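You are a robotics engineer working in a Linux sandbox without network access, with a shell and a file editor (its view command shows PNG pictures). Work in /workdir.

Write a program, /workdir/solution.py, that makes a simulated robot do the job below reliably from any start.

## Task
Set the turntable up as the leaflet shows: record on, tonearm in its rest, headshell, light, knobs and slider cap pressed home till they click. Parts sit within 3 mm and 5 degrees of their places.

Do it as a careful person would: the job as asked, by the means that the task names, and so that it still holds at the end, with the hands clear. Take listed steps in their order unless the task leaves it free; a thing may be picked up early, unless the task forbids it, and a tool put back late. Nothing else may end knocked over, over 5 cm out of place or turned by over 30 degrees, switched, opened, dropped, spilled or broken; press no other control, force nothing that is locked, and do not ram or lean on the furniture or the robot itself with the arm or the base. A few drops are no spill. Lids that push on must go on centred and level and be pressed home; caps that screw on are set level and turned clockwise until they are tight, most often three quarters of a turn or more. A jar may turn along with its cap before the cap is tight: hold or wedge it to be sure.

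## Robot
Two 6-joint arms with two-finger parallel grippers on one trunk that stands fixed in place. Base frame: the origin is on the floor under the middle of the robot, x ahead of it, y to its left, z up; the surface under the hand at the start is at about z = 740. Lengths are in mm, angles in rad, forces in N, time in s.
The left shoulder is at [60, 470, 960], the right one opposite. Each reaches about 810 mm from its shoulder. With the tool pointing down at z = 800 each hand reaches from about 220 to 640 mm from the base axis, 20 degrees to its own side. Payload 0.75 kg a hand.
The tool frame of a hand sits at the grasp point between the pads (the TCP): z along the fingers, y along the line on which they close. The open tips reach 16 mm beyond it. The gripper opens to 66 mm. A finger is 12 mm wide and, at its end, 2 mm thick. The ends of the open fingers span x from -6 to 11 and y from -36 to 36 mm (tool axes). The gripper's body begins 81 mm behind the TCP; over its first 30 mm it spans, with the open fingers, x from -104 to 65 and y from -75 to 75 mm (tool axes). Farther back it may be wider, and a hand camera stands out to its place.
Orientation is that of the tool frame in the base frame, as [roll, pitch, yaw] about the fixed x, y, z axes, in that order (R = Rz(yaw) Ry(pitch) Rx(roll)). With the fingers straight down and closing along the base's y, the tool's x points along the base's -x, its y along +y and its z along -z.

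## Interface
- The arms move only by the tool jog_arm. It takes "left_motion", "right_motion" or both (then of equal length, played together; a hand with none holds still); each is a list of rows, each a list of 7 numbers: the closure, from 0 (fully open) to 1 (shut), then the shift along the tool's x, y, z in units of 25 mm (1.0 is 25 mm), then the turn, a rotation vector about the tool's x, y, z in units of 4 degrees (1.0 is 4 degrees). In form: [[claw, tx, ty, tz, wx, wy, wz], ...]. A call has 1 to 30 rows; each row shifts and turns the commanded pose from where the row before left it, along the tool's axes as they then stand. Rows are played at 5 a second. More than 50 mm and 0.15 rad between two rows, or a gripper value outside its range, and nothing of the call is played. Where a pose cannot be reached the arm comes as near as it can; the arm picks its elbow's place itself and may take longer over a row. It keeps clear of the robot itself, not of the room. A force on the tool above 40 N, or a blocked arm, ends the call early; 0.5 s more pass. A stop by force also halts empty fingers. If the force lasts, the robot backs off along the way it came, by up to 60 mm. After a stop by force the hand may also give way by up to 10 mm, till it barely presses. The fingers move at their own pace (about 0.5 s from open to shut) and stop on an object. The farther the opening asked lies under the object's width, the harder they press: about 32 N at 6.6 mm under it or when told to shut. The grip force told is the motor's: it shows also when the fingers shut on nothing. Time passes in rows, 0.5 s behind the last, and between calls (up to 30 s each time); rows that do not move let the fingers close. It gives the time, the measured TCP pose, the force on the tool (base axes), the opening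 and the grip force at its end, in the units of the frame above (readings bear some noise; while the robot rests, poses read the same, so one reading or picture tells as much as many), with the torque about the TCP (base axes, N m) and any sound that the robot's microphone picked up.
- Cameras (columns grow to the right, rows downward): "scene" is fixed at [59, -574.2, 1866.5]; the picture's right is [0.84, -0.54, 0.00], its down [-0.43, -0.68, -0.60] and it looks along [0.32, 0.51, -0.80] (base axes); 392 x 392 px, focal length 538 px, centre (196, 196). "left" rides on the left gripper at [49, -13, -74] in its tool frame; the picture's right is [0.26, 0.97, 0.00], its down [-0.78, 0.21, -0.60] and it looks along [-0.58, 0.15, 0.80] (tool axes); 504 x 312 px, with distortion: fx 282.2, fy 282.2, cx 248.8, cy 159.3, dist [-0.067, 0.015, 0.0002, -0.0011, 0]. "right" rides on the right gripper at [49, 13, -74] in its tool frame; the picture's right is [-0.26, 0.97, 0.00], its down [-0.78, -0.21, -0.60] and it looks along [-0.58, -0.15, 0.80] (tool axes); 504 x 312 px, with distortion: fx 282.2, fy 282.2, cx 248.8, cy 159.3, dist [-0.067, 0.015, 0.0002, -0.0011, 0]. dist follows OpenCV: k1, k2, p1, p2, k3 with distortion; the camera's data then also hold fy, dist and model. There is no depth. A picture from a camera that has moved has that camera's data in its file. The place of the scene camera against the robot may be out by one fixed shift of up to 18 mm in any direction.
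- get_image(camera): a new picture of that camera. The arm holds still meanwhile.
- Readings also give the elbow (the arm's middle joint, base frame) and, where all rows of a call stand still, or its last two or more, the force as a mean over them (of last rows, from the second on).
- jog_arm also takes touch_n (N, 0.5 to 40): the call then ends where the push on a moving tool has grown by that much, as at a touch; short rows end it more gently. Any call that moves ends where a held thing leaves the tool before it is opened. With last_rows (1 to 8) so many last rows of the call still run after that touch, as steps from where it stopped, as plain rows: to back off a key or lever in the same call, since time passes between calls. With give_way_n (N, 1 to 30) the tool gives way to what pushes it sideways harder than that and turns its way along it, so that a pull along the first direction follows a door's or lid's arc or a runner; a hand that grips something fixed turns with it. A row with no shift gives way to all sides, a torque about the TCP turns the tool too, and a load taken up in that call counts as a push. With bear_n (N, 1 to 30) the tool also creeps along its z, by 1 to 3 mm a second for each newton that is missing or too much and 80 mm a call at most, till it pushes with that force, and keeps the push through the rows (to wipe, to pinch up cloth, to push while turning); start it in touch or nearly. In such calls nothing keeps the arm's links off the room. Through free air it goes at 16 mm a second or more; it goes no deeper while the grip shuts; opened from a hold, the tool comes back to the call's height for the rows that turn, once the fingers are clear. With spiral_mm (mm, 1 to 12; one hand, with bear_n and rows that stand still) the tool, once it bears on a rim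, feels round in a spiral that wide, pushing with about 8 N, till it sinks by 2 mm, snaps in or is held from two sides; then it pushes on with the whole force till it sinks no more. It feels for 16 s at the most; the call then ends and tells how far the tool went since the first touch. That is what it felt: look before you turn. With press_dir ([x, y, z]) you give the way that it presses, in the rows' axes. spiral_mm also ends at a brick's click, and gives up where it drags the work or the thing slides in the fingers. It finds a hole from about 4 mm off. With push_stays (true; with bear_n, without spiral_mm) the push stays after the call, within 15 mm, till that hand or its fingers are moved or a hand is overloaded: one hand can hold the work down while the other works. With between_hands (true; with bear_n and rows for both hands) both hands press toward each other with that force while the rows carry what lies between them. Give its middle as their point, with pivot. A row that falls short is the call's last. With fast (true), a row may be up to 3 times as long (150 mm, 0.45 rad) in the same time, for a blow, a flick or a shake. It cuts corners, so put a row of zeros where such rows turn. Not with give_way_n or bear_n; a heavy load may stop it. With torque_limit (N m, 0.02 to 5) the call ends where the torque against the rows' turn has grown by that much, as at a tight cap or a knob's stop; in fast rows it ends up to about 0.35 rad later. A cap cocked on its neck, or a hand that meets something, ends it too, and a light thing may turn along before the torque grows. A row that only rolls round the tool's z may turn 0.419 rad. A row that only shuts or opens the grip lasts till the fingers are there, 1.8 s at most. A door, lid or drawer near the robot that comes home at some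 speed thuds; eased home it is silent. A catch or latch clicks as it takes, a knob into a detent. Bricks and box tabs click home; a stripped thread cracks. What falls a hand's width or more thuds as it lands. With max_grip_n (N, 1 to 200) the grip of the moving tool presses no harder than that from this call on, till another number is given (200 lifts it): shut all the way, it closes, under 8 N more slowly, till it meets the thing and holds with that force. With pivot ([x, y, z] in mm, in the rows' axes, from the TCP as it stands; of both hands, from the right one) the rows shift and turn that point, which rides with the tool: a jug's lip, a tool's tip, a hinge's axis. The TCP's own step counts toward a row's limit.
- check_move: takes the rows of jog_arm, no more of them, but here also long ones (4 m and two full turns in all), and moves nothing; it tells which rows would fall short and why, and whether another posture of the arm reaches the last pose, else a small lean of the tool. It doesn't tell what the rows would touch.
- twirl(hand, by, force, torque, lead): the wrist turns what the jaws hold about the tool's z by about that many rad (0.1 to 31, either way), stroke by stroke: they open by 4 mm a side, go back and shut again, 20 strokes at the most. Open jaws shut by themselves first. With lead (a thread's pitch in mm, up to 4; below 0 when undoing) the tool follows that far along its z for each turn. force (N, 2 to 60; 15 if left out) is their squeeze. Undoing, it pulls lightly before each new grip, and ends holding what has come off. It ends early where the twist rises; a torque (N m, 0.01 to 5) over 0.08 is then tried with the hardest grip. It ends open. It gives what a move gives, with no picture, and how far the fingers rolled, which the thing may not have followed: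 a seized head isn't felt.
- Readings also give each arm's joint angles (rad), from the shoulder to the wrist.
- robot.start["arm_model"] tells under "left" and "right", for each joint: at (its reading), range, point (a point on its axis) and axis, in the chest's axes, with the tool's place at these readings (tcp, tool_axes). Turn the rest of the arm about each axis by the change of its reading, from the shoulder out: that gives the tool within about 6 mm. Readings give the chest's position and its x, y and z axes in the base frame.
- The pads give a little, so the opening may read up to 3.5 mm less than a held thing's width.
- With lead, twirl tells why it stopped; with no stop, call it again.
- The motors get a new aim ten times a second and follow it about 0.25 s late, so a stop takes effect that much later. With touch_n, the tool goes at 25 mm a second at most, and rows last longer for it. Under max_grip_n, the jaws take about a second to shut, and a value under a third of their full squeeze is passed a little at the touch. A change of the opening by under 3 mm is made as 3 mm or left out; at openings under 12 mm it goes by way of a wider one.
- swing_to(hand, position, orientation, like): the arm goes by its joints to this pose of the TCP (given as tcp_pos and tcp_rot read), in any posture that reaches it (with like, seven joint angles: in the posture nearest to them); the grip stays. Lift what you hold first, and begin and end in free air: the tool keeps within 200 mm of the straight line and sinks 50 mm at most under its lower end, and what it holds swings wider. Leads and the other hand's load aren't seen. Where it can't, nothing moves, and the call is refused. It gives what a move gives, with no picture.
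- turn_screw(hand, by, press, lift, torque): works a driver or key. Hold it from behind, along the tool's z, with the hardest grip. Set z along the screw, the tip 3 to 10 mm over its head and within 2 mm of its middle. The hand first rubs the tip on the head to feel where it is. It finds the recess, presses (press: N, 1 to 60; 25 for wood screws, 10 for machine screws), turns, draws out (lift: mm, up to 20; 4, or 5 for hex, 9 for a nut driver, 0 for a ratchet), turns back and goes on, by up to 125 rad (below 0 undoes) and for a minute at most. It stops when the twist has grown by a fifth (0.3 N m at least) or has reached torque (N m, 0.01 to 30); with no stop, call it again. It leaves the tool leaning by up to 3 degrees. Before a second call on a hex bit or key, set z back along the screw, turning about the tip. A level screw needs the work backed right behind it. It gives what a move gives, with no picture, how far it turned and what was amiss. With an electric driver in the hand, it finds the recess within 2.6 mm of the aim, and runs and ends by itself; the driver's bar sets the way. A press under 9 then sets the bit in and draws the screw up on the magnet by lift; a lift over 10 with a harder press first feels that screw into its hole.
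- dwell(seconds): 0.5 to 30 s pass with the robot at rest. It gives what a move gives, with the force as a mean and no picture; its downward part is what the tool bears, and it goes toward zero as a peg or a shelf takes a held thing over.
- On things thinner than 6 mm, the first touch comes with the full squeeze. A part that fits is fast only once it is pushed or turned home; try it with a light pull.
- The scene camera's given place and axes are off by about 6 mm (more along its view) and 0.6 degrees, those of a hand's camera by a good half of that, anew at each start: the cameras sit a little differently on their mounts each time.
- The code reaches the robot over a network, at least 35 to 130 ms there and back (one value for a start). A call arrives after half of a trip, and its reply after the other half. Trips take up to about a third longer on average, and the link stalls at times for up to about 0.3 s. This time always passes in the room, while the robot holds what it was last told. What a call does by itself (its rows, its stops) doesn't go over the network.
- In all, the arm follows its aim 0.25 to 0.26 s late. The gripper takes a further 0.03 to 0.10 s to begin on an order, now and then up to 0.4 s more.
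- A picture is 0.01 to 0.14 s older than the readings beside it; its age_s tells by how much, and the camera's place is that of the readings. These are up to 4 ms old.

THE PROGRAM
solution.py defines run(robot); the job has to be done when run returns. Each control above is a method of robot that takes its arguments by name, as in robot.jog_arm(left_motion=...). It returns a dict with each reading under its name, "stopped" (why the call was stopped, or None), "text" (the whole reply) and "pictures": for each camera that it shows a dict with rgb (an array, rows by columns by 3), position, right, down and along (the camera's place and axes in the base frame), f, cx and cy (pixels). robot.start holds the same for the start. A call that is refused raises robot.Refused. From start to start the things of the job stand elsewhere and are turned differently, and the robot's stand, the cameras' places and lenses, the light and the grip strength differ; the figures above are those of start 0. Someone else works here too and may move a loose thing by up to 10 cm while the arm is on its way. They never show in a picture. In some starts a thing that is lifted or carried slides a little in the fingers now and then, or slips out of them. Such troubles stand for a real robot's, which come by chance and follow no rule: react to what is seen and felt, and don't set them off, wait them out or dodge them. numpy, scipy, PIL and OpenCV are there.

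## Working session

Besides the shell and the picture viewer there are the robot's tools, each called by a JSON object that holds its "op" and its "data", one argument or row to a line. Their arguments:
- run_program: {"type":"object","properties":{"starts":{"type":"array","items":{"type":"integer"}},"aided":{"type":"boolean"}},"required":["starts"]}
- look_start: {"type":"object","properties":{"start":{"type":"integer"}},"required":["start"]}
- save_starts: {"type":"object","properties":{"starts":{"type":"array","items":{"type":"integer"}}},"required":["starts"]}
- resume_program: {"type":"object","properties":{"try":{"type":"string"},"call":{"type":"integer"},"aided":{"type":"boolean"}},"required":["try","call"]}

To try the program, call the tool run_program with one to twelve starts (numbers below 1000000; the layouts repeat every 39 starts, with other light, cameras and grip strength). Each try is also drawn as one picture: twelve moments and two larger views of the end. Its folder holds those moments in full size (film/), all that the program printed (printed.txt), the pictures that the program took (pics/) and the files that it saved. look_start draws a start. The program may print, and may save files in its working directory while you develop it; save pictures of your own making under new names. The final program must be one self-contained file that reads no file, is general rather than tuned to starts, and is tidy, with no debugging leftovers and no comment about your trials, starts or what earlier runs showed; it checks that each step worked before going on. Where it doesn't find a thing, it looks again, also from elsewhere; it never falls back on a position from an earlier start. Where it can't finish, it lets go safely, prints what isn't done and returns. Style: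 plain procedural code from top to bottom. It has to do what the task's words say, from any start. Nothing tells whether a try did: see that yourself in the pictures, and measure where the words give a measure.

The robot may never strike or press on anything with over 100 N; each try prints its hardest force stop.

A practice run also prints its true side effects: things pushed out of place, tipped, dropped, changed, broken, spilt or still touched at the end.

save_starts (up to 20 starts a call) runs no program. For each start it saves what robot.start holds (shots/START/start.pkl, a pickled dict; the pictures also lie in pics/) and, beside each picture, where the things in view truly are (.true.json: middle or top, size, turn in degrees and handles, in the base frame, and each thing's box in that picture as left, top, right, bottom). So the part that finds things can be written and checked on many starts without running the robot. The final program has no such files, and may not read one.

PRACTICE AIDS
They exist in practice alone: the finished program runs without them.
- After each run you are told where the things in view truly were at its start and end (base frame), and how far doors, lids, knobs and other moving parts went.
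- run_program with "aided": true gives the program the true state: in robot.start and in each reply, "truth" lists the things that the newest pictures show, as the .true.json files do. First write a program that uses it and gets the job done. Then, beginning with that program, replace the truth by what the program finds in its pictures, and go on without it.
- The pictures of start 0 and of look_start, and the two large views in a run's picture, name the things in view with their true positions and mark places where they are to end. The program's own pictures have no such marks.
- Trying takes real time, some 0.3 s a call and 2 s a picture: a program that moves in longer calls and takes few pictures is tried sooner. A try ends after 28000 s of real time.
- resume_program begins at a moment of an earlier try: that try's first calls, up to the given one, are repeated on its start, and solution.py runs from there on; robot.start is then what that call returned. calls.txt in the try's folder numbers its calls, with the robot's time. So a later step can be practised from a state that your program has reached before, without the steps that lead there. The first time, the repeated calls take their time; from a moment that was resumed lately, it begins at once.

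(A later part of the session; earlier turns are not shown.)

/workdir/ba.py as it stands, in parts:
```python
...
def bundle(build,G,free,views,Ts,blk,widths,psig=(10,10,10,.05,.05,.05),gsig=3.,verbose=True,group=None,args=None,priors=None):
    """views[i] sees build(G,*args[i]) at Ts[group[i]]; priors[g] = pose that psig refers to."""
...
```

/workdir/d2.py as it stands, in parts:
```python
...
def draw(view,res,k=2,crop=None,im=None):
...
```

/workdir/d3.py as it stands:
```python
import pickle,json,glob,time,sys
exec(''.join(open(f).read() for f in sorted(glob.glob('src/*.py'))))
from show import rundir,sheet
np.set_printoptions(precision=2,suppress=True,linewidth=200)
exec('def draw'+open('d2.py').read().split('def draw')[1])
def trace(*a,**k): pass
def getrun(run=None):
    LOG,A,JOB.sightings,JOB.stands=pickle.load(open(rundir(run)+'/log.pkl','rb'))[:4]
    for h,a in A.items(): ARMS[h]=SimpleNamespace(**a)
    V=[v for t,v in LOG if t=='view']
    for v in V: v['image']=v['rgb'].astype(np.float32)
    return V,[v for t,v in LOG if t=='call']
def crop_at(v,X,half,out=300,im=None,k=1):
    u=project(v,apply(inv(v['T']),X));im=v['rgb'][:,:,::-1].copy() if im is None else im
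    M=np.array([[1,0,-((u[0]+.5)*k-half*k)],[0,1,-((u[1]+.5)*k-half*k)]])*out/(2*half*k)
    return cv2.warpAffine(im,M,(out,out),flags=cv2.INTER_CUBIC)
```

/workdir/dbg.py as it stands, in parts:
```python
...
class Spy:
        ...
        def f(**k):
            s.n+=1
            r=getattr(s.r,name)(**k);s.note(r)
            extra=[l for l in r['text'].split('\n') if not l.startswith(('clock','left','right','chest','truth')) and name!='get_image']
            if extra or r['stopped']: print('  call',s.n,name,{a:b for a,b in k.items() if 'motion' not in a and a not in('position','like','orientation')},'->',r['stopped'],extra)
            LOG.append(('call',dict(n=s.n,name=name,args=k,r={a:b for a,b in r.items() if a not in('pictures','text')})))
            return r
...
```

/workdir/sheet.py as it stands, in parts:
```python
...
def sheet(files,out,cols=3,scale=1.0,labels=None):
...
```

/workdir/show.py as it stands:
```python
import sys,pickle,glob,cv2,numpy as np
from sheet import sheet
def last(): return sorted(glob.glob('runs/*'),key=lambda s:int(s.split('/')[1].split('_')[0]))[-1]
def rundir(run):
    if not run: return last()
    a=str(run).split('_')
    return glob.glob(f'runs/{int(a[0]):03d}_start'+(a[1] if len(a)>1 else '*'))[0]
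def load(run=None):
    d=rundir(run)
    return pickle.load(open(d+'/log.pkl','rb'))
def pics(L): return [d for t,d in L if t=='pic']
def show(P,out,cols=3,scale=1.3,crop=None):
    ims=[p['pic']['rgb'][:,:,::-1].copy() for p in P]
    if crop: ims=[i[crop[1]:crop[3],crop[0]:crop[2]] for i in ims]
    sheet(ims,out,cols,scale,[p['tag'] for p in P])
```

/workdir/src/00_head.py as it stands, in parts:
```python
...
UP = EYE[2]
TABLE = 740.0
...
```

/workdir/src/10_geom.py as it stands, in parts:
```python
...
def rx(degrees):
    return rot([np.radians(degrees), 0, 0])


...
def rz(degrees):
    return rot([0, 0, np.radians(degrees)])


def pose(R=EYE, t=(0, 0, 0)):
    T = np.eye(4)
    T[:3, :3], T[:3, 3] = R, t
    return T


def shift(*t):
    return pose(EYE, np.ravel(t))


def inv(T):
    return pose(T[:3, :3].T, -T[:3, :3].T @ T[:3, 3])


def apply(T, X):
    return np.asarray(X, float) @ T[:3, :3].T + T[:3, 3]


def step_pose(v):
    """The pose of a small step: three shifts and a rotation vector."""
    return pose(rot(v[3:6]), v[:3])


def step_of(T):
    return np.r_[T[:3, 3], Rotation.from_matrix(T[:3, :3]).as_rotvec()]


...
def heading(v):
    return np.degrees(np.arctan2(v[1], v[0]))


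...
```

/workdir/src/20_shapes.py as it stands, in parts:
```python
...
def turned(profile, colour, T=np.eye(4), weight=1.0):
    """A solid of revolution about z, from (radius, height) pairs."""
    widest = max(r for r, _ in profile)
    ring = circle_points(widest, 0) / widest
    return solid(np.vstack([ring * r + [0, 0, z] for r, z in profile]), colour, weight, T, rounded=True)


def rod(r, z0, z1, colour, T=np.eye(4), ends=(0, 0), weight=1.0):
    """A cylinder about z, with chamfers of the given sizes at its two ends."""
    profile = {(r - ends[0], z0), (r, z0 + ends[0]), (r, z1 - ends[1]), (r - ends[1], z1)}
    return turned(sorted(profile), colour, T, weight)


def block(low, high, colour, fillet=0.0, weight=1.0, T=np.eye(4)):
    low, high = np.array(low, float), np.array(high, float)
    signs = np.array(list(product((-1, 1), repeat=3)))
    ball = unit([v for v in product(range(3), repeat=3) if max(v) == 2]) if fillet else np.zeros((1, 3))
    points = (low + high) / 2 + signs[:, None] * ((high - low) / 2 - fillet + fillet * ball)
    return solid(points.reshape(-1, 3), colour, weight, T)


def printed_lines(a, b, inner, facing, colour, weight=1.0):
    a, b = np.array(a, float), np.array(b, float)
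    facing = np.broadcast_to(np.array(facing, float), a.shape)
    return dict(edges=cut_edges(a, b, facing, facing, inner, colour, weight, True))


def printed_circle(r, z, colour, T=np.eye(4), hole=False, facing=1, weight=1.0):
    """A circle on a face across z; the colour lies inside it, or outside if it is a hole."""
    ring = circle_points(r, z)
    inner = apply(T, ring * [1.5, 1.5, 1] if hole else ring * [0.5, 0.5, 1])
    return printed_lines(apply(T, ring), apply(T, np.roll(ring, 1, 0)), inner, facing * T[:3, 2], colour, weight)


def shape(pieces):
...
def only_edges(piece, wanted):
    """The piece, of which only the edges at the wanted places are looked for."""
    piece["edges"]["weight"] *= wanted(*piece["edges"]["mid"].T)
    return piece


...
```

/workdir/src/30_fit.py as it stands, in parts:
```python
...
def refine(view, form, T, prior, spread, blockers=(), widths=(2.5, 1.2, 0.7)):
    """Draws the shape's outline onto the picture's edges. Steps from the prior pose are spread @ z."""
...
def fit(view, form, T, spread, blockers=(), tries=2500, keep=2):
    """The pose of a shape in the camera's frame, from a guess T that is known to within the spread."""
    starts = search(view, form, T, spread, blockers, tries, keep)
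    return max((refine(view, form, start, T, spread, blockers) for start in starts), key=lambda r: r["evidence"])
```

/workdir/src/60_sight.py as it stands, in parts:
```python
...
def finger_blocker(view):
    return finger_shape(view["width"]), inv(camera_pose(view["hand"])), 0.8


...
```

View /workdir/v/a.png

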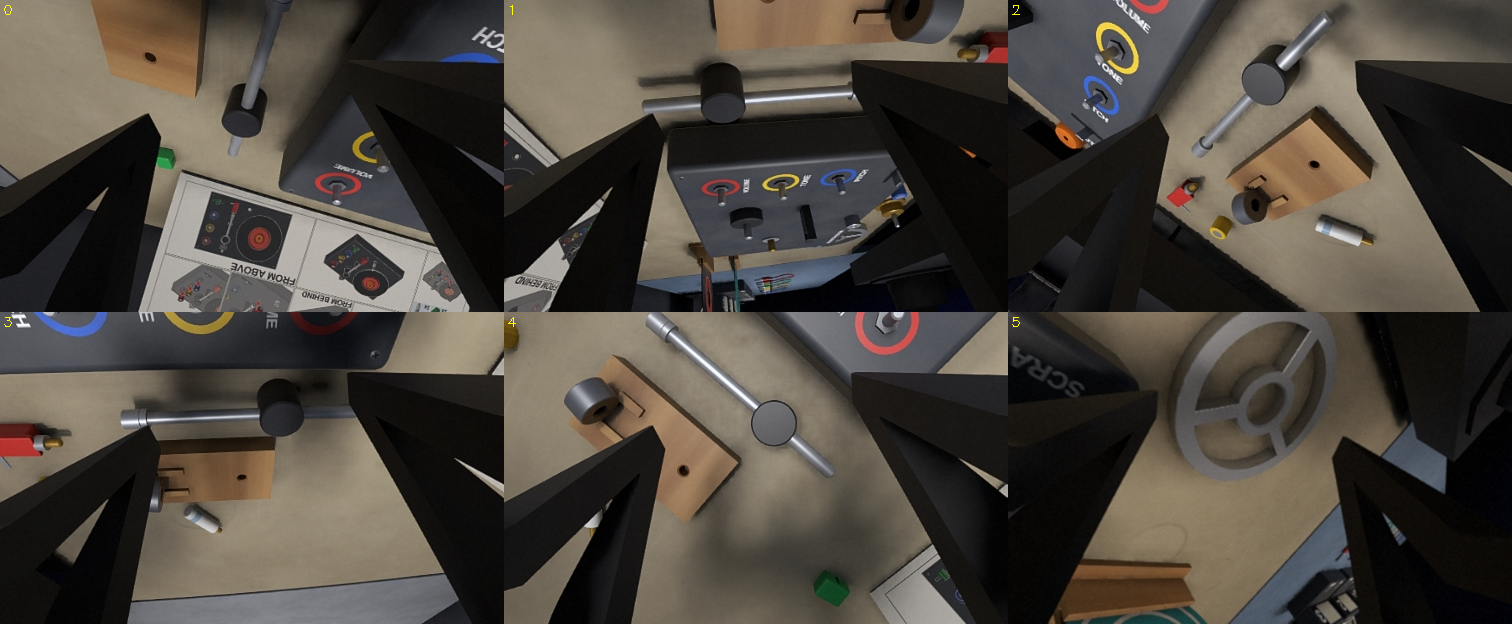

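View /workdir/v/b.png

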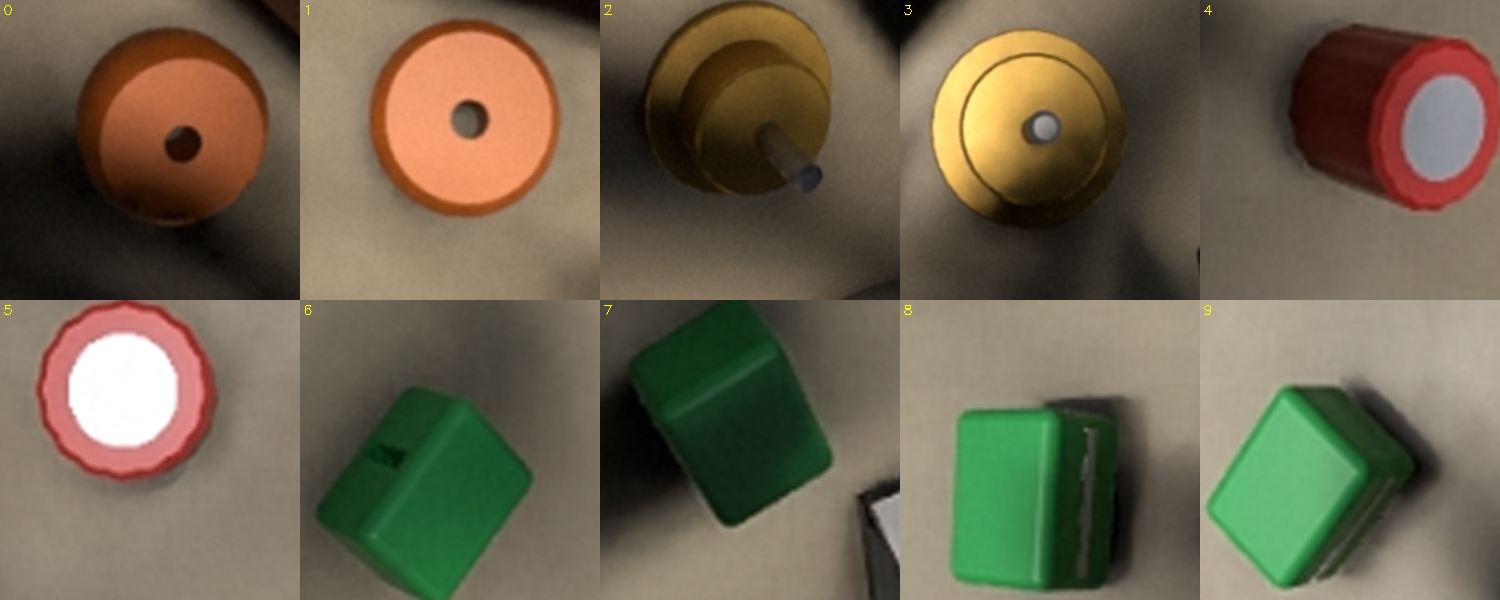

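```bash
cd /workdir; cat > m1.py <<'E'
from d3 import *
exec(open('ba.py').read())
V,C=getrun('11')
def transformed(form,W):
    e=dict(form['edges']);R=W[:3,:3]
    for k in('mid','inner'): e[k]=apply(W,e[k])
    for k in('run','na','nb'): e[k]=e[k]@R.T
    S=[]
    for s in form['solids']:
        s=dict(s);n=s['planes'][:,:3]@R.T;s['planes']=np.c_[n,s['planes'][:,3]-n@W[:3,3]];s['middle']=apply(W,s['middle']);S.append(s)
    return dict(form,edges=e,solids=S)
AY=pose(rx(-90))  # z -> +y
def tp(v,n): t=v['truth'][n];return np.array(t['centre']),t['yaw']
def measure(name,idx,build,G,free,rest,yaw0s=(0,),off=(0,0,0),half=60,extra=(),zfree=False):
    views=[V[i] for i in idx];c,y=tp(views[-1],name);blk=[[finger_blocker(v)] for v in views]
    best=None
    for y0 in yaw0s:
        W=pose(rz(y+y0),[c[0],c[1],TABLE])@shift(off);form=transformed(build(G),rest(G))
        F=[fit(v,form,inv(v['T'])@W,np.diag([3,3,1,.01,.01,.04]),b) for v,b in zip(views,blk)]
        s=sum(f['evidence'] for f in F)
        if best is None or s>best[0]: best=(s,y0,W,F)
    s,y0,W,F=best;print(name,'y0',y0,[round(f['support'],2) for f in F])
    d=np.median([step_of(inv(W)@v['T']@f['T']) for v,f in zip(views,F)],0);W=W@step_pose(d*[1,1,0,0,0,1])
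    G=dict(G,X=0.,Y=0.,A=0.,Z=0.)
    B=lambda G:transformed(build(G),pose(rz(G['A']),[G['X'],G['Y'],G['Z']])@rest(G))
    pri=[inv(v['T'])@W for v in views]
    G,Ts=bundle(B,G,list(free)+['X','Y','A','Z'],views,[f['T'] for f in F],blk,(3,2,2,1.4,1,.8,.7,.6),(.5,.5,.5,.003,.003,.003),dict(Z=.4),False,priors=pri)
    print('dev',np.array([step_of(inv(p)@T)*[1,1,1,1e3,1e3,1e3] for p,T in zip(pri,Ts)]).round(1).tolist())
    form=B(G);ims=[]
    for v,T,b in zip(views,Ts,blk):
        r=refine(v,form,T,T,np.eye(6)*1e-6,b,(.7,));im=draw(v,r,4);ims.append(crop_at(v,c,half,360,im,4))
    print('origin',apply(W@pose(rz(G['A']),[G['X'],G['Y'],G['Z']])@rest(G),(0,0,0)),'yaw',heading(W[:3,0])+G['A'],'truth',c,y)
    return ims
def adapter(G): return shape([turned([(G['r']-.3,0),(G['r'],.3),(G['r'],G['h1']),(G['rt'],G['h'])],'orange'),printed_circle(G['rt'],G['h'],'any'),printed_circle(G['ri'],G['h'],'any',hole=True)])
def hub(G): return shape([rod(G['r0'],0,G['h0'],'gold'),printed_circle(G['r0'],G['h0'],'any'),rod(G['r1'],G['h0'],G['h1'],'any',ends=(0,.6)),printed_circle(G['r1']-.6,G['h1'],'any'),rod(G['r2'],G['h1'],G['h2'],'steel',ends=(0,.6))])
def knob(G): return shape([turned([(G['r0'],0),(G['r1'],G['h']-.7),(G['r1']-.7,G['h'])],'red'),printed_circle(G['ri'],G['h']+G['dh'],'light')])
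def cap(G):
    a,b,h,w,l=G['a'],G['b'],G['h'],G['w'],G['l'];L=np.array([(w,l,h),(-w,l,h),(-w,-l,h),(w,-l,h)]);S=np.array([(G['sx'],G['sy'],0),(-G['sx'],G['sy'],0),(-G['sx'],-G['sy'],0),(G['sx'],-G['sy'],0)])
    return shape([block((-a,-b,0),(a,b,h),'green',G['f']),printed_lines(L,np.roll(L,1,0),L.mean(0),UP,'any'),printed_lines(S,np.roll(S,1,0),S.mean(0),-UP,'dark')])
def light(G): return shape([rod(G['r'],0,G['h'],'steel',ends=(.5,G['c'])),rod(G['rp'],-G['p'],0,'gold',ends=(.5,0))])
def headshell(G): return shape([block((-G['w'],-G['l'],G['z0']),(G['w'],-G['c'],G['z1']),'red',.6),block((-G['bw'],-G['b0'],-G['bz']),(G['bw'],-G['b1'],G['z0']),'red',.6),
   rod(G['rc'],-G['c'],0,'steel',AY),rod(G['rp'],0,G['p'],'gold',AY,(0,.5)),block((G['w'],-G['f0'],G['fz0']),(G['fx'],-G['f1'],G['fz1']),'steel')])
def tonearm(G):
    T=shift(0,0,G['z'])@AY
    return shape([rod(G['r'],0,G['h'],'dark',ends=(.7,.7)),rod(G['rt'],-G['s0'],-G['r']+.6,'steel',T),rod(G['rs'],-G['s1'],-G['s0'],'steel',T,(.3,.3)),rod(G['rb'],G['r']-.6,G['b'],'steel',T,(0,.5))])
def cw(G): return shape([rod(G['r'],-G['h'],G['h'],'any',ends=(.6,.6)),printed_circle(G['ri'],G['h'],'dark'),printed_circle(G['ri'],-G['h'],'dark',facing=-1)])
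if __name__=='__main__':
    I=lambda G:np.eye(4);ims=[]
    G=dict(r=18.5,h1=10.,rt=16.,h=16.,ri=3.6);ims+=measure('single adapter',(42,43),adapter,G,G,I)
    G=dict(r0=26.,h0=4.,r1=18.,h1=19.,r2=3.5,h2=42.);ims+=measure('spindle hub',(44,45),hub,G,G,I,half=75)
    G=dict(r0=10.5,r1=10.,h=18.5,ri=6.5,dh=.3);ims+=measure('red knob',(26,27),knob,G,['r0','r1','h','ri'],I,half=45)
    G=dict(r=14.,h=8.,ri=4.5);ims+=measure('counterweight',(38,39,40,41),cw,G,G,lambda G:shift(0,0,30)@pose(rx(90)))[:2]
    sheet(ims,'v/a.png',4,1)
E
python m1.py
```

```text
single adapter y0 0 [np.float64(0.93), np.float64(1.0)]
{'r': 18.76, 'h1': 11.1, 'rt': 15.77, 'h': 16.26, 'ri': 3.57, 'X': -0.3, 'Y': 0.08, 'A': 0.3, 'Z': 0.04}
sig {'h1': 0.37, 'h': 0.31, 'X': 0.37, 'Y': 0.35, 'A': 1.43, 'Z': 0.39}
dev [[-0.1, 0.2, 0.2, 3.4, 0.6, 0.0], [0.0, -0.2, -0.2, 0.1, -0.2, -0.0]]
origin [197.19 -46.26 740.04] yaw -87.60509237513183 truth [203. -48. 748.] -88.0
spindle hub y0 0 [np.float64(0.9), np.float64(0.91)]
{'r0': 26.05, 'h0': 4.02, 'r1': 17.85, 'h1': 19.06, 'r2': 3.53, 'h2': 41.17, 'X': -0.01, 'Y': 0.02, 'A': -0.47, 'Z': 0.18}
sig {'h0': 0.12, 'h1': 0.13, 'h2': 0.22, 'X': 0.39, 'Y': 0.35, 'A': 1.19, 'Z': 0.38}
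dev [[-0.3, -0.2, 1.0, -9.0, -3.5, -0.2], [0.3, 0.2, -0.7, 3.2, 0.8, 0.2]]
origin [211.57 133.28 740.18] yaw -94.30838319646662 truth [217. 132. 761.] -94.0
red knob y0 0 [np.float64(0.97), np.float64(0.87)]
{'r0': 10.62, 'r1': 10.64, 'h': 19.05, 'ri': 6.65, 'dh': 0.3, 'X': 0.86, 'Y': -0.15, 'A': 1.63, 'Z': 0.42}
sig {'h': 0.17, 'X': 0.39, 'Y': 0.35, 'A': 1.77, 'Z': 0.37}
dev [[0.7, -0.5, 0.4, -0.3, 1.2, 0.1], [-0.7, 0.5, 0.2, -0.2, 0.2, 0.0]]
origin [ 202.31 -116.03  740.42] yaw 123.33913338266791 truth [ 209. -119.  749.] 122.0
counterweight y0 0 [np.float64(0.91), np.float64(0.86), np.float64(0.9), np.float64(1.0)]
{'r': 14.15, 'h': 7.82, 'ri': 4.48, 'X': -0.39, 'Y': -0.23, 'A': -0.05, 'Z': 0.86}
sig {'X': 0.26, 'Y': 0.26, 'A': 0.18, 'Z': 0.29}
dev [[-1.1, 0.2, 0.7, 4.6, -1.1, -4.2], [0.3, -0.3, 0.6, 5.7, 0.5, 5.2], [0.3, 0.3, 0.3, -5.9, 0.4, -3.4], [0.4, -0.2, -0.2, 2.0, 0.4, 2.4]]
origin [ 338.21 -253.31  770.86] yaw -133.2856877197184 truth [ 345. -254.  770.] -133.0
```

View /workdir/v/a.png

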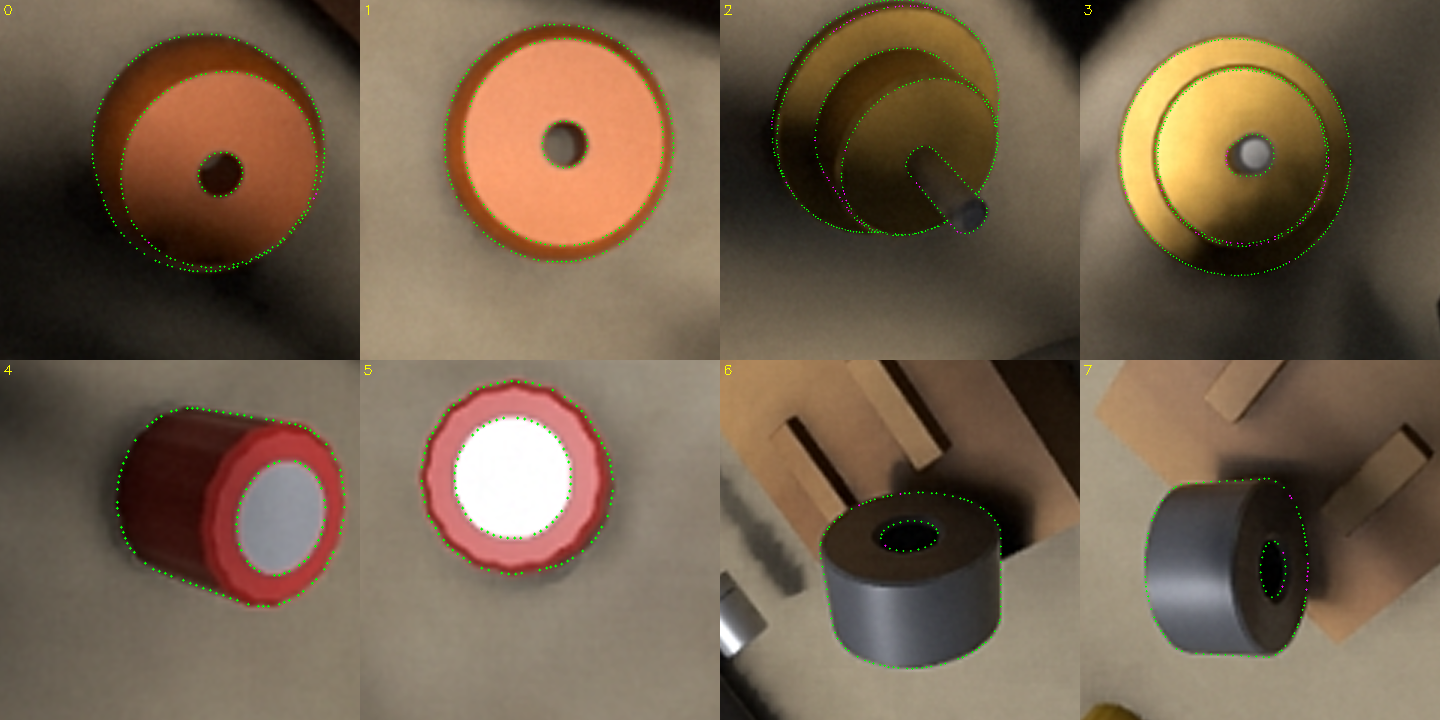

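```bash
cd /workdir; cat > m2.py <<'E'
from m1 import *
ims=[]
G=dict(a=7.,b=11.,h=17.,f=1.5,w=.7,l=9.,sx=4.2,sy=1.2)
ims+=measure('slider cap',(21,22,23,24,25),cap,G,G,lambda G:shift(0,0,7)@pose(rx(90)@rz(90))@shift(0,0,-8.5),(0,180),half=45)[:4:2]
G=dict(r=7.,h=40.,c=1.,rp=3.,p=11.)
ims+=measure('target light',(16,17,18,19,20),light,G,G,lambda G:shift(0,0,7)@pose(rx(90))@shift(0,0,-14.5),(0,180),half=75)[:4:2]
G=dict(w=7.5,l=46.,c=7.,z0=-1.,z1=5.,bw=6.,b0=42.,b1=12.,bz=13.,rc=5.,rp=2.5,p=10.,f0=38.,f1=35.,fz0=3.,fz1=4.,fx=18.)
ims+=measure('headshell',(28,29,30,31),headshell,G,G,lambda G:shift(0,18,13),(0,180),half=90)
G=dict(r=14.,h=27.,z=19.,rt=4.,s0=84.,s1=98.,rs=6.,rb=4.,b=52.)
ims+=measure('tonearm',(32,33,34,35,36),tonearm,G,G,lambda G:shift(0,23,0),(0,180),half=140)[1:]
sheet(ims,'v/a.png',4,1)
E
python m2.py
```

```text
slider cap y0 180 [np.float64(0.43), np.float64(0.37), np.float64(0.45), np.float64(0.62), np.float64(0.44)]
{'a': 7.19, 'b': 8.4, 'h': 21.77, 'f': 1.83, 'w': 6.25, 'l': 7.05, 'sx': 6.53, 'sy': 8.03, 'X': -2.19, 'Y': 0.38, 'A': -1.63, 'Z': 1.01}
sig {'f': 0.11, 'w': 0.15, 'l': 0.12, 'X': 0.23, 'Y': 0.23, 'A': 0.17, 'Z': 0.29}
dev [[-0.9, 0.0, 0.4, 0.8, -0.2, -1.1], [-0.2, -0.3, -0.1, 5.5, -0.4, 1.8], [0.5, -0.3, 0.3, 0.9, 0.1, -1.5], [0.3, 0.2, 0.6, -1.2, 0.9, 0.6], [0.2, 0.4, 0.3, -2.4, -1.8, 0.1]]
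origin [ 547.09 -266.34  748.01] yaw 95.82742216782172 truth [ 565. -265.  747.] -84.0
target light y0 0 [np.float64(0.22), np.float64(0.18), np.float64(0.14), np.float64(0.18), np.float64(0.25)]
{'r': 6.99, 'h': 40.49, 'c': -1.02, 'rp': 2.48, 'p': 10.62, 'X': -0.45, 'Y': -0.2, 'A': 0.15, 'Z': 0.68}
sig {'h': 0.28, 'c': 0.22, 'rp': 0.37, 'p': 0.44, 'X': 0.25, 'Y': 0.25, 'A': 0.32, 'Z': 0.28}
dev [[0.1, 0.2, 0.1, 0.5, 0.0, 0.1], [0.4, -0.5, -0.5, 0.2, 0.1, 0.9], [-1.5, 0.1, 1.4, 0.4, -0.4, 0.4], [0.4, -0.3, 0.2, 0.0, 0.1, -1.1], [0.7, 0.4, -0.1, -0.4, 0.2, -0.2]]
origin [ 369.79 -338.78  747.68] yaw 121.33232977760032 truth [ 378. -329.  747.] 121.0
headshell y0 0 [np.float64(0.57), np.float64(0.55), np.float64(0.48), np.float64(0.51)]
{'w': 9.05, 'l': 46.23, 'c': 6.27, 'z0': 4.0, 'z1': 2.56, 'bw': 7.86, 'b0': 41.71, 'b1': 11.21, 'bz': 12.4, 'rc': 5.6, 'rp': 3.0, 'p': 9.8, 'f0': 39.91, 'f1': 36.67, 'fz0': 4.04, 'fz1': 4.79, 'fx': 21.55, 'X': 0.16, 'Y': -0.25, 'A': 0.4, 'Z': 1.06}
sig {'l': 0.13, 'z1': 0.1, 'b0': 0.14, 'bz': 0.12, 'f0': 0.13, 'f1': 0.12, 'fz0': 0.14, 'fz1': 0.13, 'fx': 0.1, 'X': 0.25, 'Y': 0.26, 'A': 0.11, 'Z': 0.29}
dev [[0.5, 0.0, 0.4, 0.8, -1.0, -0.8], [-0.4, 0.4, 0.5, 2.9, -0.6, 2.5], [0.0, -0.8, 0.3, -0.0, 1.4, -1.6], [-0.1, 0.3, 0.5, -0.9, -0.2, -0.0]]
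origin [ 282.18 -199.25  754.06] yaw -97.41756060314079 truth [ 271. -198.  749.] -97.0
tonearm y0 0 [np.float64(0.94), np.float64(0.63), np.float64(0.82), np.float64(0.9), np.float64(0.9)]
{'r': 13.94, 'h': 27.49, 'z': 19.52, 'rt': 4.05, 's0': 84.69, 's1': 99.67, 'rs': 6.32, 'rb': 4.52, 'b': 48.35, 'X': 0.29, 'Y': 0.21, 'A': 0.19, 'Z': 0.7}
sig {'h': 0.13, 's0': 0.17, 's1': 0.21, 'b': 0.13, 'X': 0.23, 'Y': 0.23, 'Z': 0.28}
dev [[-0.3, 0.8, -0.3, -5.1, -0.3, -1.4], [-0.2, 0.1, -0.5, 9.5, 1.6, 8.9], [-0.1, -0.6, 0.0, 1.6, -0.2, -4.2], [0.4, -0.2, 0.5, -0.3, 0.6, -0.5], [0.1, -0.1, 1.4, 4.3, -0.8, -2.7]]
origin [ 446.92 -190.47  740.7 ] yaw -94.09303496214378 truth [ 429. -189.  753.] -94.0
```

View /workdir/v/a.png

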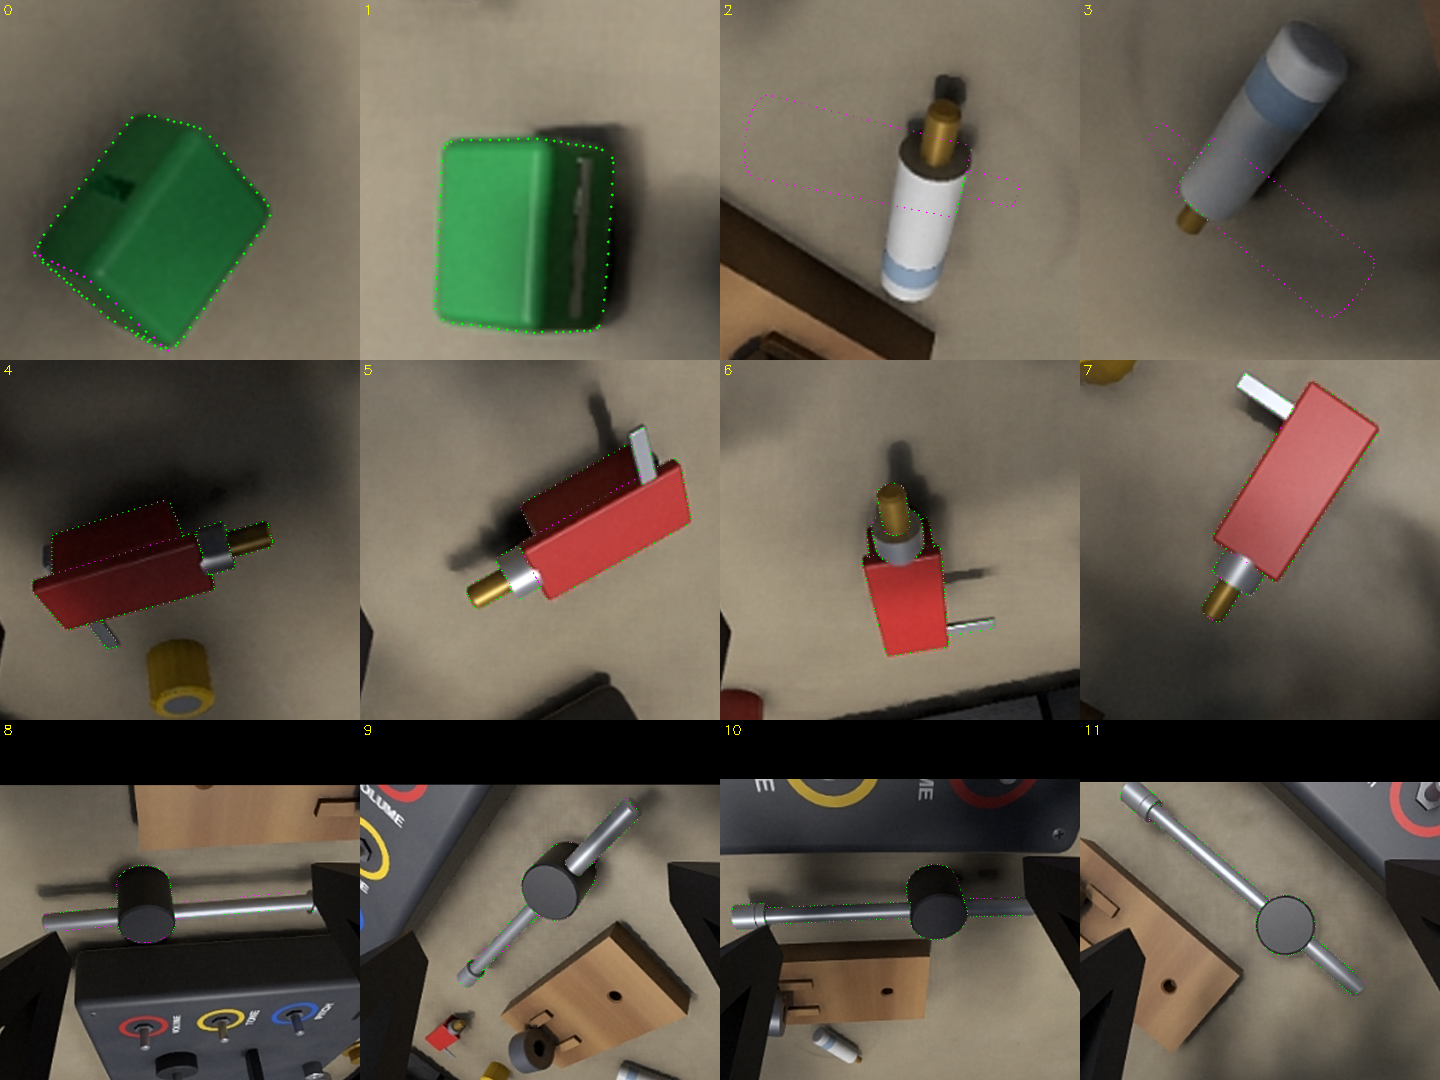

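```bash
cd /workdir; cat > m2.py <<'E'
from m1 import *
ims=[]
G=dict(a=7.,b=11.,h=17.,f=1.5,w=.7,l=9.,sx=4.2,sy=1.2)
ims+=measure('slider cap',(21,22,23,24,25),cap,G,G,lambda G:shift(0,0,7)@pose(rx(90)@rz(90))@shift(0,0,-8.5),(90,270),half=45)[:4:2]
G=dict(r=7.,h=40.,c=1.,rp=3.,p=11.,b0=28.,b1=34.)
def light(G): return shape([rod(G['r'],0,G['b0'],'steel',ends=(.5,0)),rod(G['r'],G['b0'],G['b1'],'blue'),rod(G['r'],G['b1'],G['h'],'steel',ends=(0,G['c'])),rod(G['rp'],-G['p'],0,'gold',ends=(.5,0))])
ims+=measure('target light',(16,17,18,19,20),light,G,G,lambda G:shift(0,0,7)@pose(rx(90))@shift(0,0,-14.5),(90,270),half=75)[:4:2]
G=dict(w=9.,l=46.,c=6.,z0=1.5,z1=5.,bw=7.5,b0=42.,b1=11.,bz=13.,rc=5.5,rp=3.,p=10.,f0=40.,f1=36.5,fz0=4.,fz1=4.8,fx=21.)
ims+=measure('headshell',(28,29,30,31),headshell,G,G,lambda G:shift(0,18,13),(0,),half=80)
sheet(ims,'v/a.png',4,1)
E
python m2.py
```

```text
slider cap y0 90 [np.float64(0.98), np.float64(1.0), np.float64(0.98), np.float64(1.0), np.float64(1.0)]
{'a': 7.34, 'b': 11.11, 'h': 17.1, 'f': 2.38, 'w': 1.1, 'l': 9.14, 'sx': 4.71, 'sy': 1.26, 'X': -0.29, 'Y': -0.37, 'A': 0.09, 'Z': 0.92}
sig {'f': 0.11, 'l': 0.14, 'sx': 0.24, 'X': 0.23, 'Y': 0.24, 'A': 0.17, 'Z': 0.29}
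dev [[0.0, -0.9, 0.4, -0.6, -0.5, -1.0], [0.2, -0.2, -0.1, 0.0, 0.2, 2.5], [0.4, 0.4, 0.5, 1.3, -0.7, 1.3], [-0.2, 0.4, 0.7, 0.5, 1.2, -2.6], [-0.5, 0.3, -0.2, 2.5, -1.5, -0.2]]
origin [ 557.06 -256.8   747.92] yaw 5.838288684875449 truth [ 565. -265.  747.] -84.0
target light y0 90 [np.float64(0.77), np.float64(0.81), np.float64(0.72), np.float64(0.83), np.float64(0.77)]
{'r': 6.78, 'h': 40.04, 'c': 0.72, 'rp': 2.98, 'p': 10.78, 'b0': 27.14, 'b1': 34.34, 'X': -0.12, 'Y': -0.1, 'A': -0.0, 'Z': 1.05}
sig {'h': 0.12, 'c': 0.14, 'b0': 0.12, 'X': 0.23, 'Y': 0.24, 'A': 0.1, 'Z': 0.27}
dev [[-0.1, -0.8, -0.5, -2.8, 0.2, -0.2], [0.6, 0.6, 0.6, 1.4, 0.3, -1.4], [0.1, -0.1, 1.0, -1.1, -0.3, -0.6], [-0.7, 0.2, 0.8, 0.2, -0.5, 0.2], [0.1, 0.1, -0.2, 0.8, -0.0, 2.0]]
origin [ 377.91 -340.72  748.05] yaw -149.4350498703849 truth [ 378. -329.  747.] 121.0
headshell y0 0 [np.float64(0.87), np.float64(0.83), np.float64(0.91), np.float64(0.9)]
{'w': 9.05, 'l': 46.24, 'c': 6.25, 'z0': 3.99, 'z1': 2.51, 'bw': 7.86, 'b0': 41.72, 'b1': 11.23, 'bz': 12.42, 'rc': 5.6, 'rp': 3.0, 'p': 9.8, 'f0': 39.93, 'f1': 36.68, 'fz0': 4.05, 'fz1': 4.76, 'fx': 21.58, 'X': 0.03, 'Y': 0.01, 'A': -0.04, 'Z': 1.04}
sig {'l': 0.13, 'z1': 0.1, 'b0': 0.14, 'bz': 0.12, 'f0': 0.13, 'f1': 0.12, 'fz0': 0.14, 'fz1': 0.13, 'fx': 0.11, 'X': 0.25, 'Y': 0.26, 'A': 0.11, 'Z': 0.29}
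dev [[0.5, 0.0, 0.4, 0.8, -0.9, -0.9], [-0.5, 0.5, 0.5, 2.5, -0.6, 2.5], [0.0, -0.7, 0.3, -0.3, 1.5, -1.7], [-0.1, 0.3, 0.4, -1.1, -0.2, -0.0]]
origin [ 282.19 -199.25  754.04] yaw -97.40938766099798 truth [ 271. -198.  749.] -97.0
```

View /workdir/v/a.png

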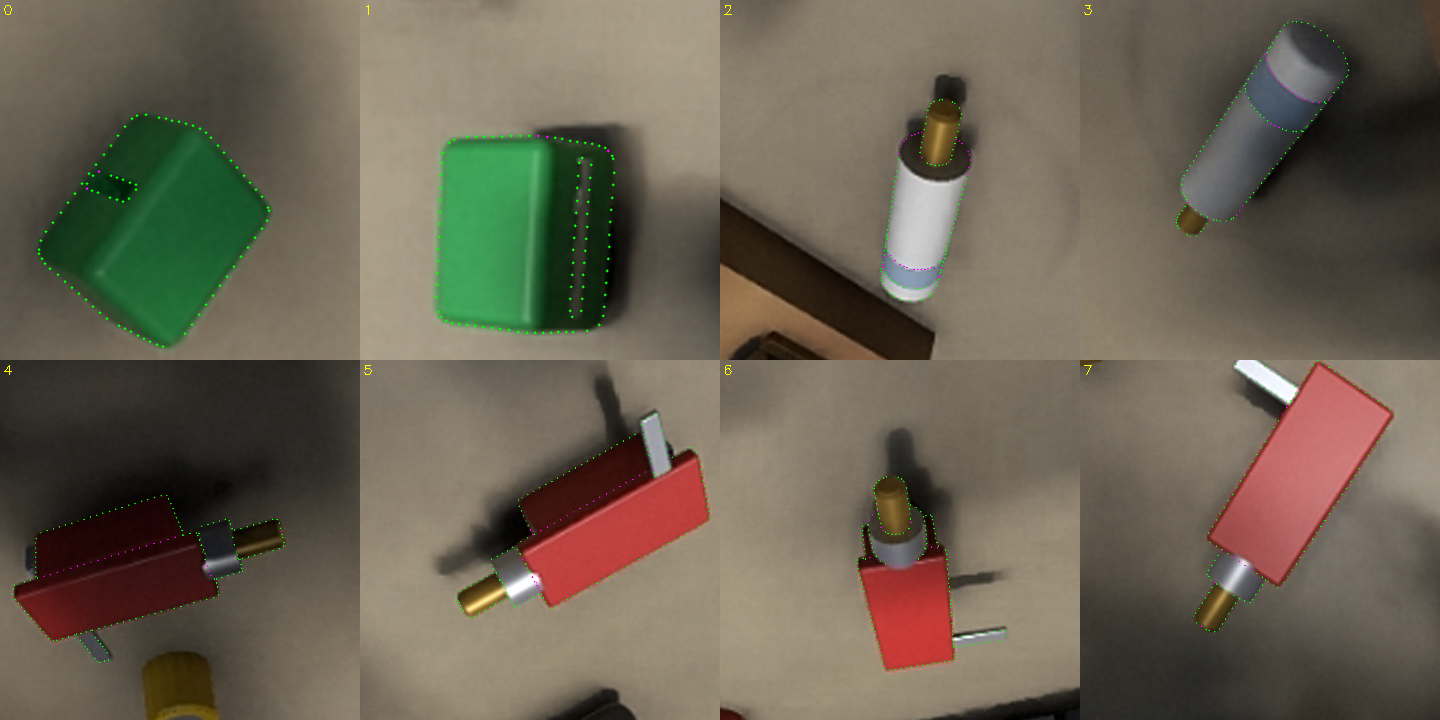

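```bash
cd /workdir; cat > m0.py <<'E'
from d3 import *
V,C=getrun('11')
sheet([V[i]['rgb'][:,:,::-1].copy() for i in (47,48,49,50,51,52,53,54,56)],'v/a.png',3,1)
E
python m0.py
```

```text
(no output)
```

View /workdir/v/a.png

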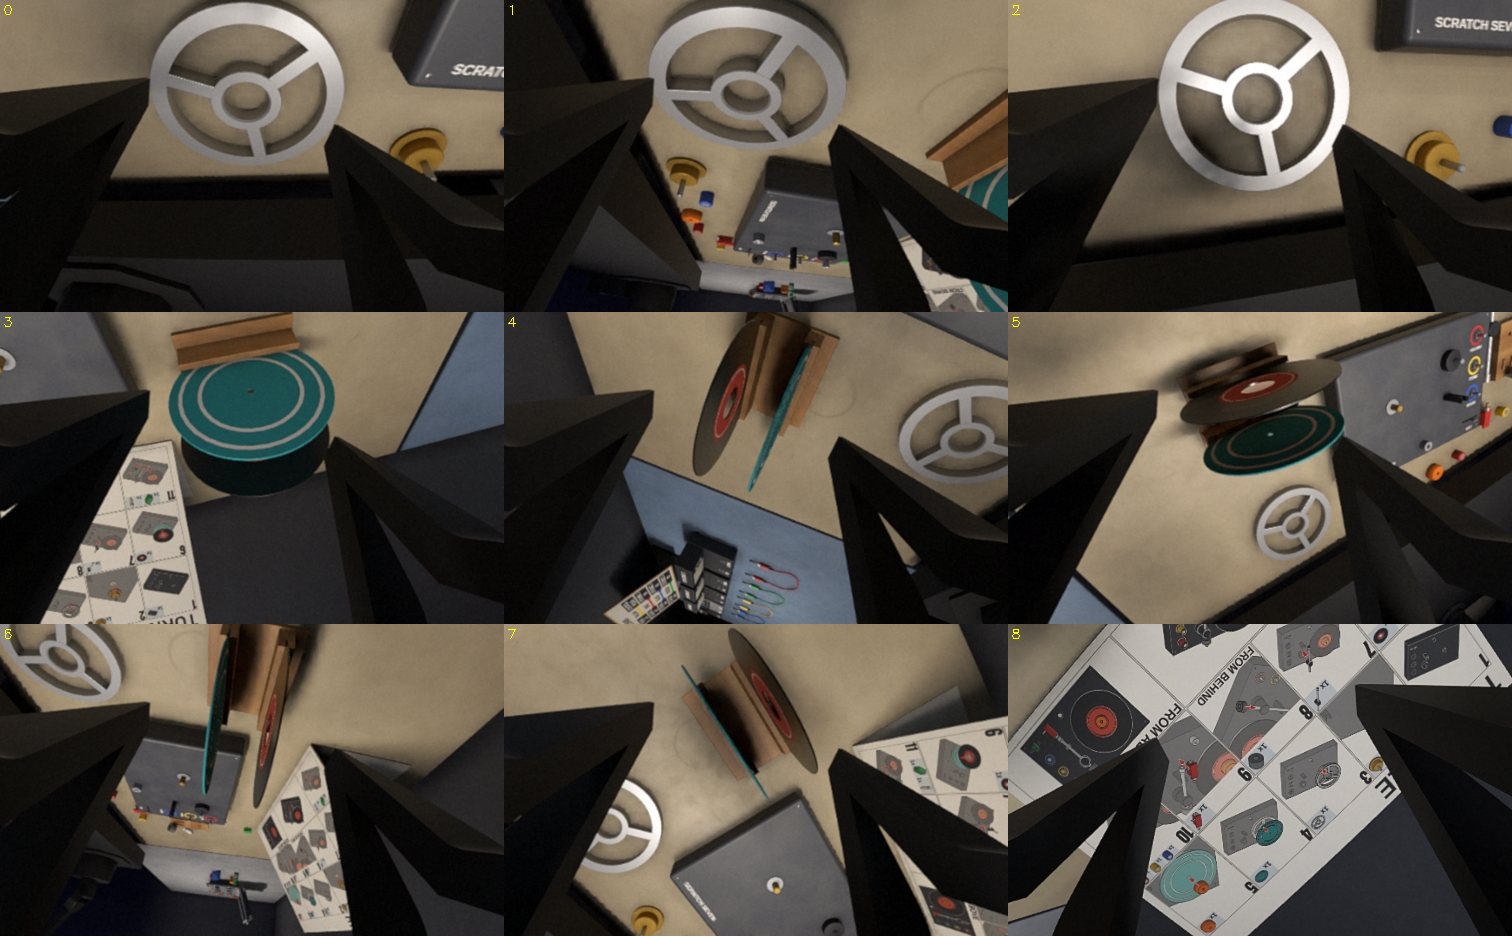

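```bash
cd /workdir; cat > m3.py <<'E'
from m1 import *
def ring_pieces(r0,r1,z0,z1,colour,n=24):
    return []
def platter(G):
    h=G['h'];P=[printed_circle(G['ro'],h,'steel'),printed_circle(G['ri'],h,'steel',hole=True),printed_circle(G['co'],h,'steel'),printed_circle(G['ci'],h,'steel',hole=True),only_edges(rod(G['ro'],0,h-.3,'steel'),lambda x,y,z:z<h-1)]
    for a in (0,120,240):
        T=pose(rz(a));w=G['w']
        P.append(printed_lines(apply(T,[(G['co'],w,G['hs']),(G['co'],-w,G['hs'])]),apply(T,[(G['ri'],w,G['hs']),(G['ri'],-w,G['hs'])]),apply(T,(45,0,h)),UP,'steel'))
    return shape(P)
def mat(G):
    P=[rod(G['r'],-1,1,'teal')]
    for s in(1,-1):
        for k,hole in(('a0',1),('a1',0),('b0',1),('b1',0)): P.append(printed_circle(G[k],s*1.,'light',hole=hole,facing=s))
        P.append(printed_circle(G['ri'],s*1.,'teal',hole=True,facing=s))
    return shape(P)
def record(G):
    P=[rod(G['r'],-1,1,'dark')]
    for s in(1,-1):
        P+=[printed_circle(G['l'],s*1.,'red',facing=s),printed_circle(G['ri'],s*1.,'red',hole=True,facing=s),printed_circle(G['a0'],s*1.,'light',hole=True,facing=s),printed_circle(G['a1'],s*1.,'light',facing=s)]
    return shape(P)
def rack(G):
    P=[block((-G['a'],-G['b'],0),(G['a'],G['b'],G['h0']),'wood')]
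    for c in(-G['c'],G['c']):
        for s in(-1,1):
            y=sorted([c+s*G['g'],c+s*(G['g']+G['t'])]);P.append(block((-G['a2'],y[0],G['h0']),(G['a2'],y[1],G['h']),'wood'))
    return shape(P)
def blk(G):
    P=[block((-G['a'],-G['b'],0),(G['a'],G['b'],G['h0']),'wood'),printed_circle(G['r'],G['h0'],'dark',shift(G['hx'],G['hy'],0))]
    for s in(-1,1):
        x=sorted([s*G['g'],s*(G['g']+G['t'])]);P.append(block((x[0],G['y0'],G['h0']),(x[1],G['y1'],G['h']),'any'))
    return shape(P)
if __name__=='__main__':
    I=lambda G:np.eye(4);ims=[]
    G=dict(ro=75.,ri=61.,co=28.,ci=18.5,h=15.,w=5.,hs=15.)
    ims+=measure('platter',(46,47,48,49),platter,G,G,I,(0,30,60,90),half=120)[1:3]
    G=dict(r=84.,a0=47.,a1=53.,b0=70.,b1=76.,ri=3.7)
    ims+=measure('slipmat',(50,52),mat,G,G,lambda G:shift(0,0,92)@pose(rx(90)),half=120)
    G=dict(r=87.5,l=43.,ri=19.,a0=33.,a1=35.)
    ims+=measure('vinyl record',(51,52),record,G,G,lambda G:shift(0,0,95.5)@pose(rx(90)),half=120)[1:]
    G=dict(a=55.,b=55.,h0=8.,c=29.,g=2.,t=8.,a2=55.,h=40.)
    for k,i in enumerate((51,54)): ims.append(crop_at(V[i],tp(V[i],'record rack')[0],70,360))
    v=V[57];ims.append(cv2.resize(v['rgb'][:,:,::-1],(360,223)))
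    sheet(ims,'v/a.png',4,1)
    sheet([V[i]['rgb'][:,:,::-1].copy() for i in (55,)],'v/b.png',1,2.4)
E
python m3.py
```

```text
platter y0 30 [np.float64(0.67), np.float64(0.68), np.float64(0.67), np.float64(0.67)]
{'ro': 74.85, 'ri': 62.09, 'co': 27.7, 'ci': 19.58, 'h': 15.21, 'w': 5.61, 'hs': 14.52, 'X': -0.18, 'Y': 0.52, 'A': -0.02, 'Z': 0.58}
sig {'ro': 0.11, 'h': 0.1, 'hs': 0.11, 'X': 0.25, 'Y': 0.25, 'Z': 0.3}
dev [[-0.2, 0.3, 0.6, 0.2, 3.9, -0.2], [-0.2, -0.2, 0.1, -0.7, 1.7, 0.4], [0.2, -0.2, 0.3, -0.4, -0.3, -1.0], [0.2, 0.2, -0.1, -0.4, -0.3, 0.8]]
origin [282.69 291.18 740.58] yaw -53.66635363228252 truth [287. 290. 747.] -83.0
slipmat y0 0 [np.float64(0.46), np.float64(0.63)]
{'r': 82.78, 'a0': 49.76, 'a1': 54.42, 'b0': 69.87, 'b1': 74.43, 'ri': 3.5, 'X': -0.24, 'Y': -0.45, 'A': 0.28, 'Z': 0.64}
sig {'r': 0.13, 'b0': 0.11, 'b1': 0.12, 'ri': 0.24, 'X': 0.4, 'Y': 0.36, 'A': 0.13, 'Z': 0.34}
dev [[-0.4, 0.9, 0.6, 3.7, -1.1, 0.9], [0.4, -0.9, 0.4, -5.0, 1.0, -0.9]]
origin [498.15 295.87 832.64] yaw -94.33979935404284 truth [503. 296. 832.] -94.0
vinyl record y0 0 [np.float64(0.62), np.float64(0.5)]
{'r': 87.05, 'l': 44.14, 'ri': 20.43, 'a0': 36.7, 'a1': 43.79, 'X': 0.7, 'Y': -0.63, 'A': -0.11, 'Z': 0.64}
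sig {'r': 0.16, 'l': 0.14, 'ri': 0.22, 'a0': 0.14, 'a1': 0.15, 'X': 0.43, 'Y': 0.36, 'A': 0.13, 'Z': 0.35}
dev [[-0.6, 0.6, -0.0, 17.3, -2.3, 0.4], [0.6, -0.6, 1.0, 8.3, 2.2, -0.4]]
origin [557.64 291.79 836.14] yaw -94.51144224937745 truth [561. 292. 835.] -94.0
```

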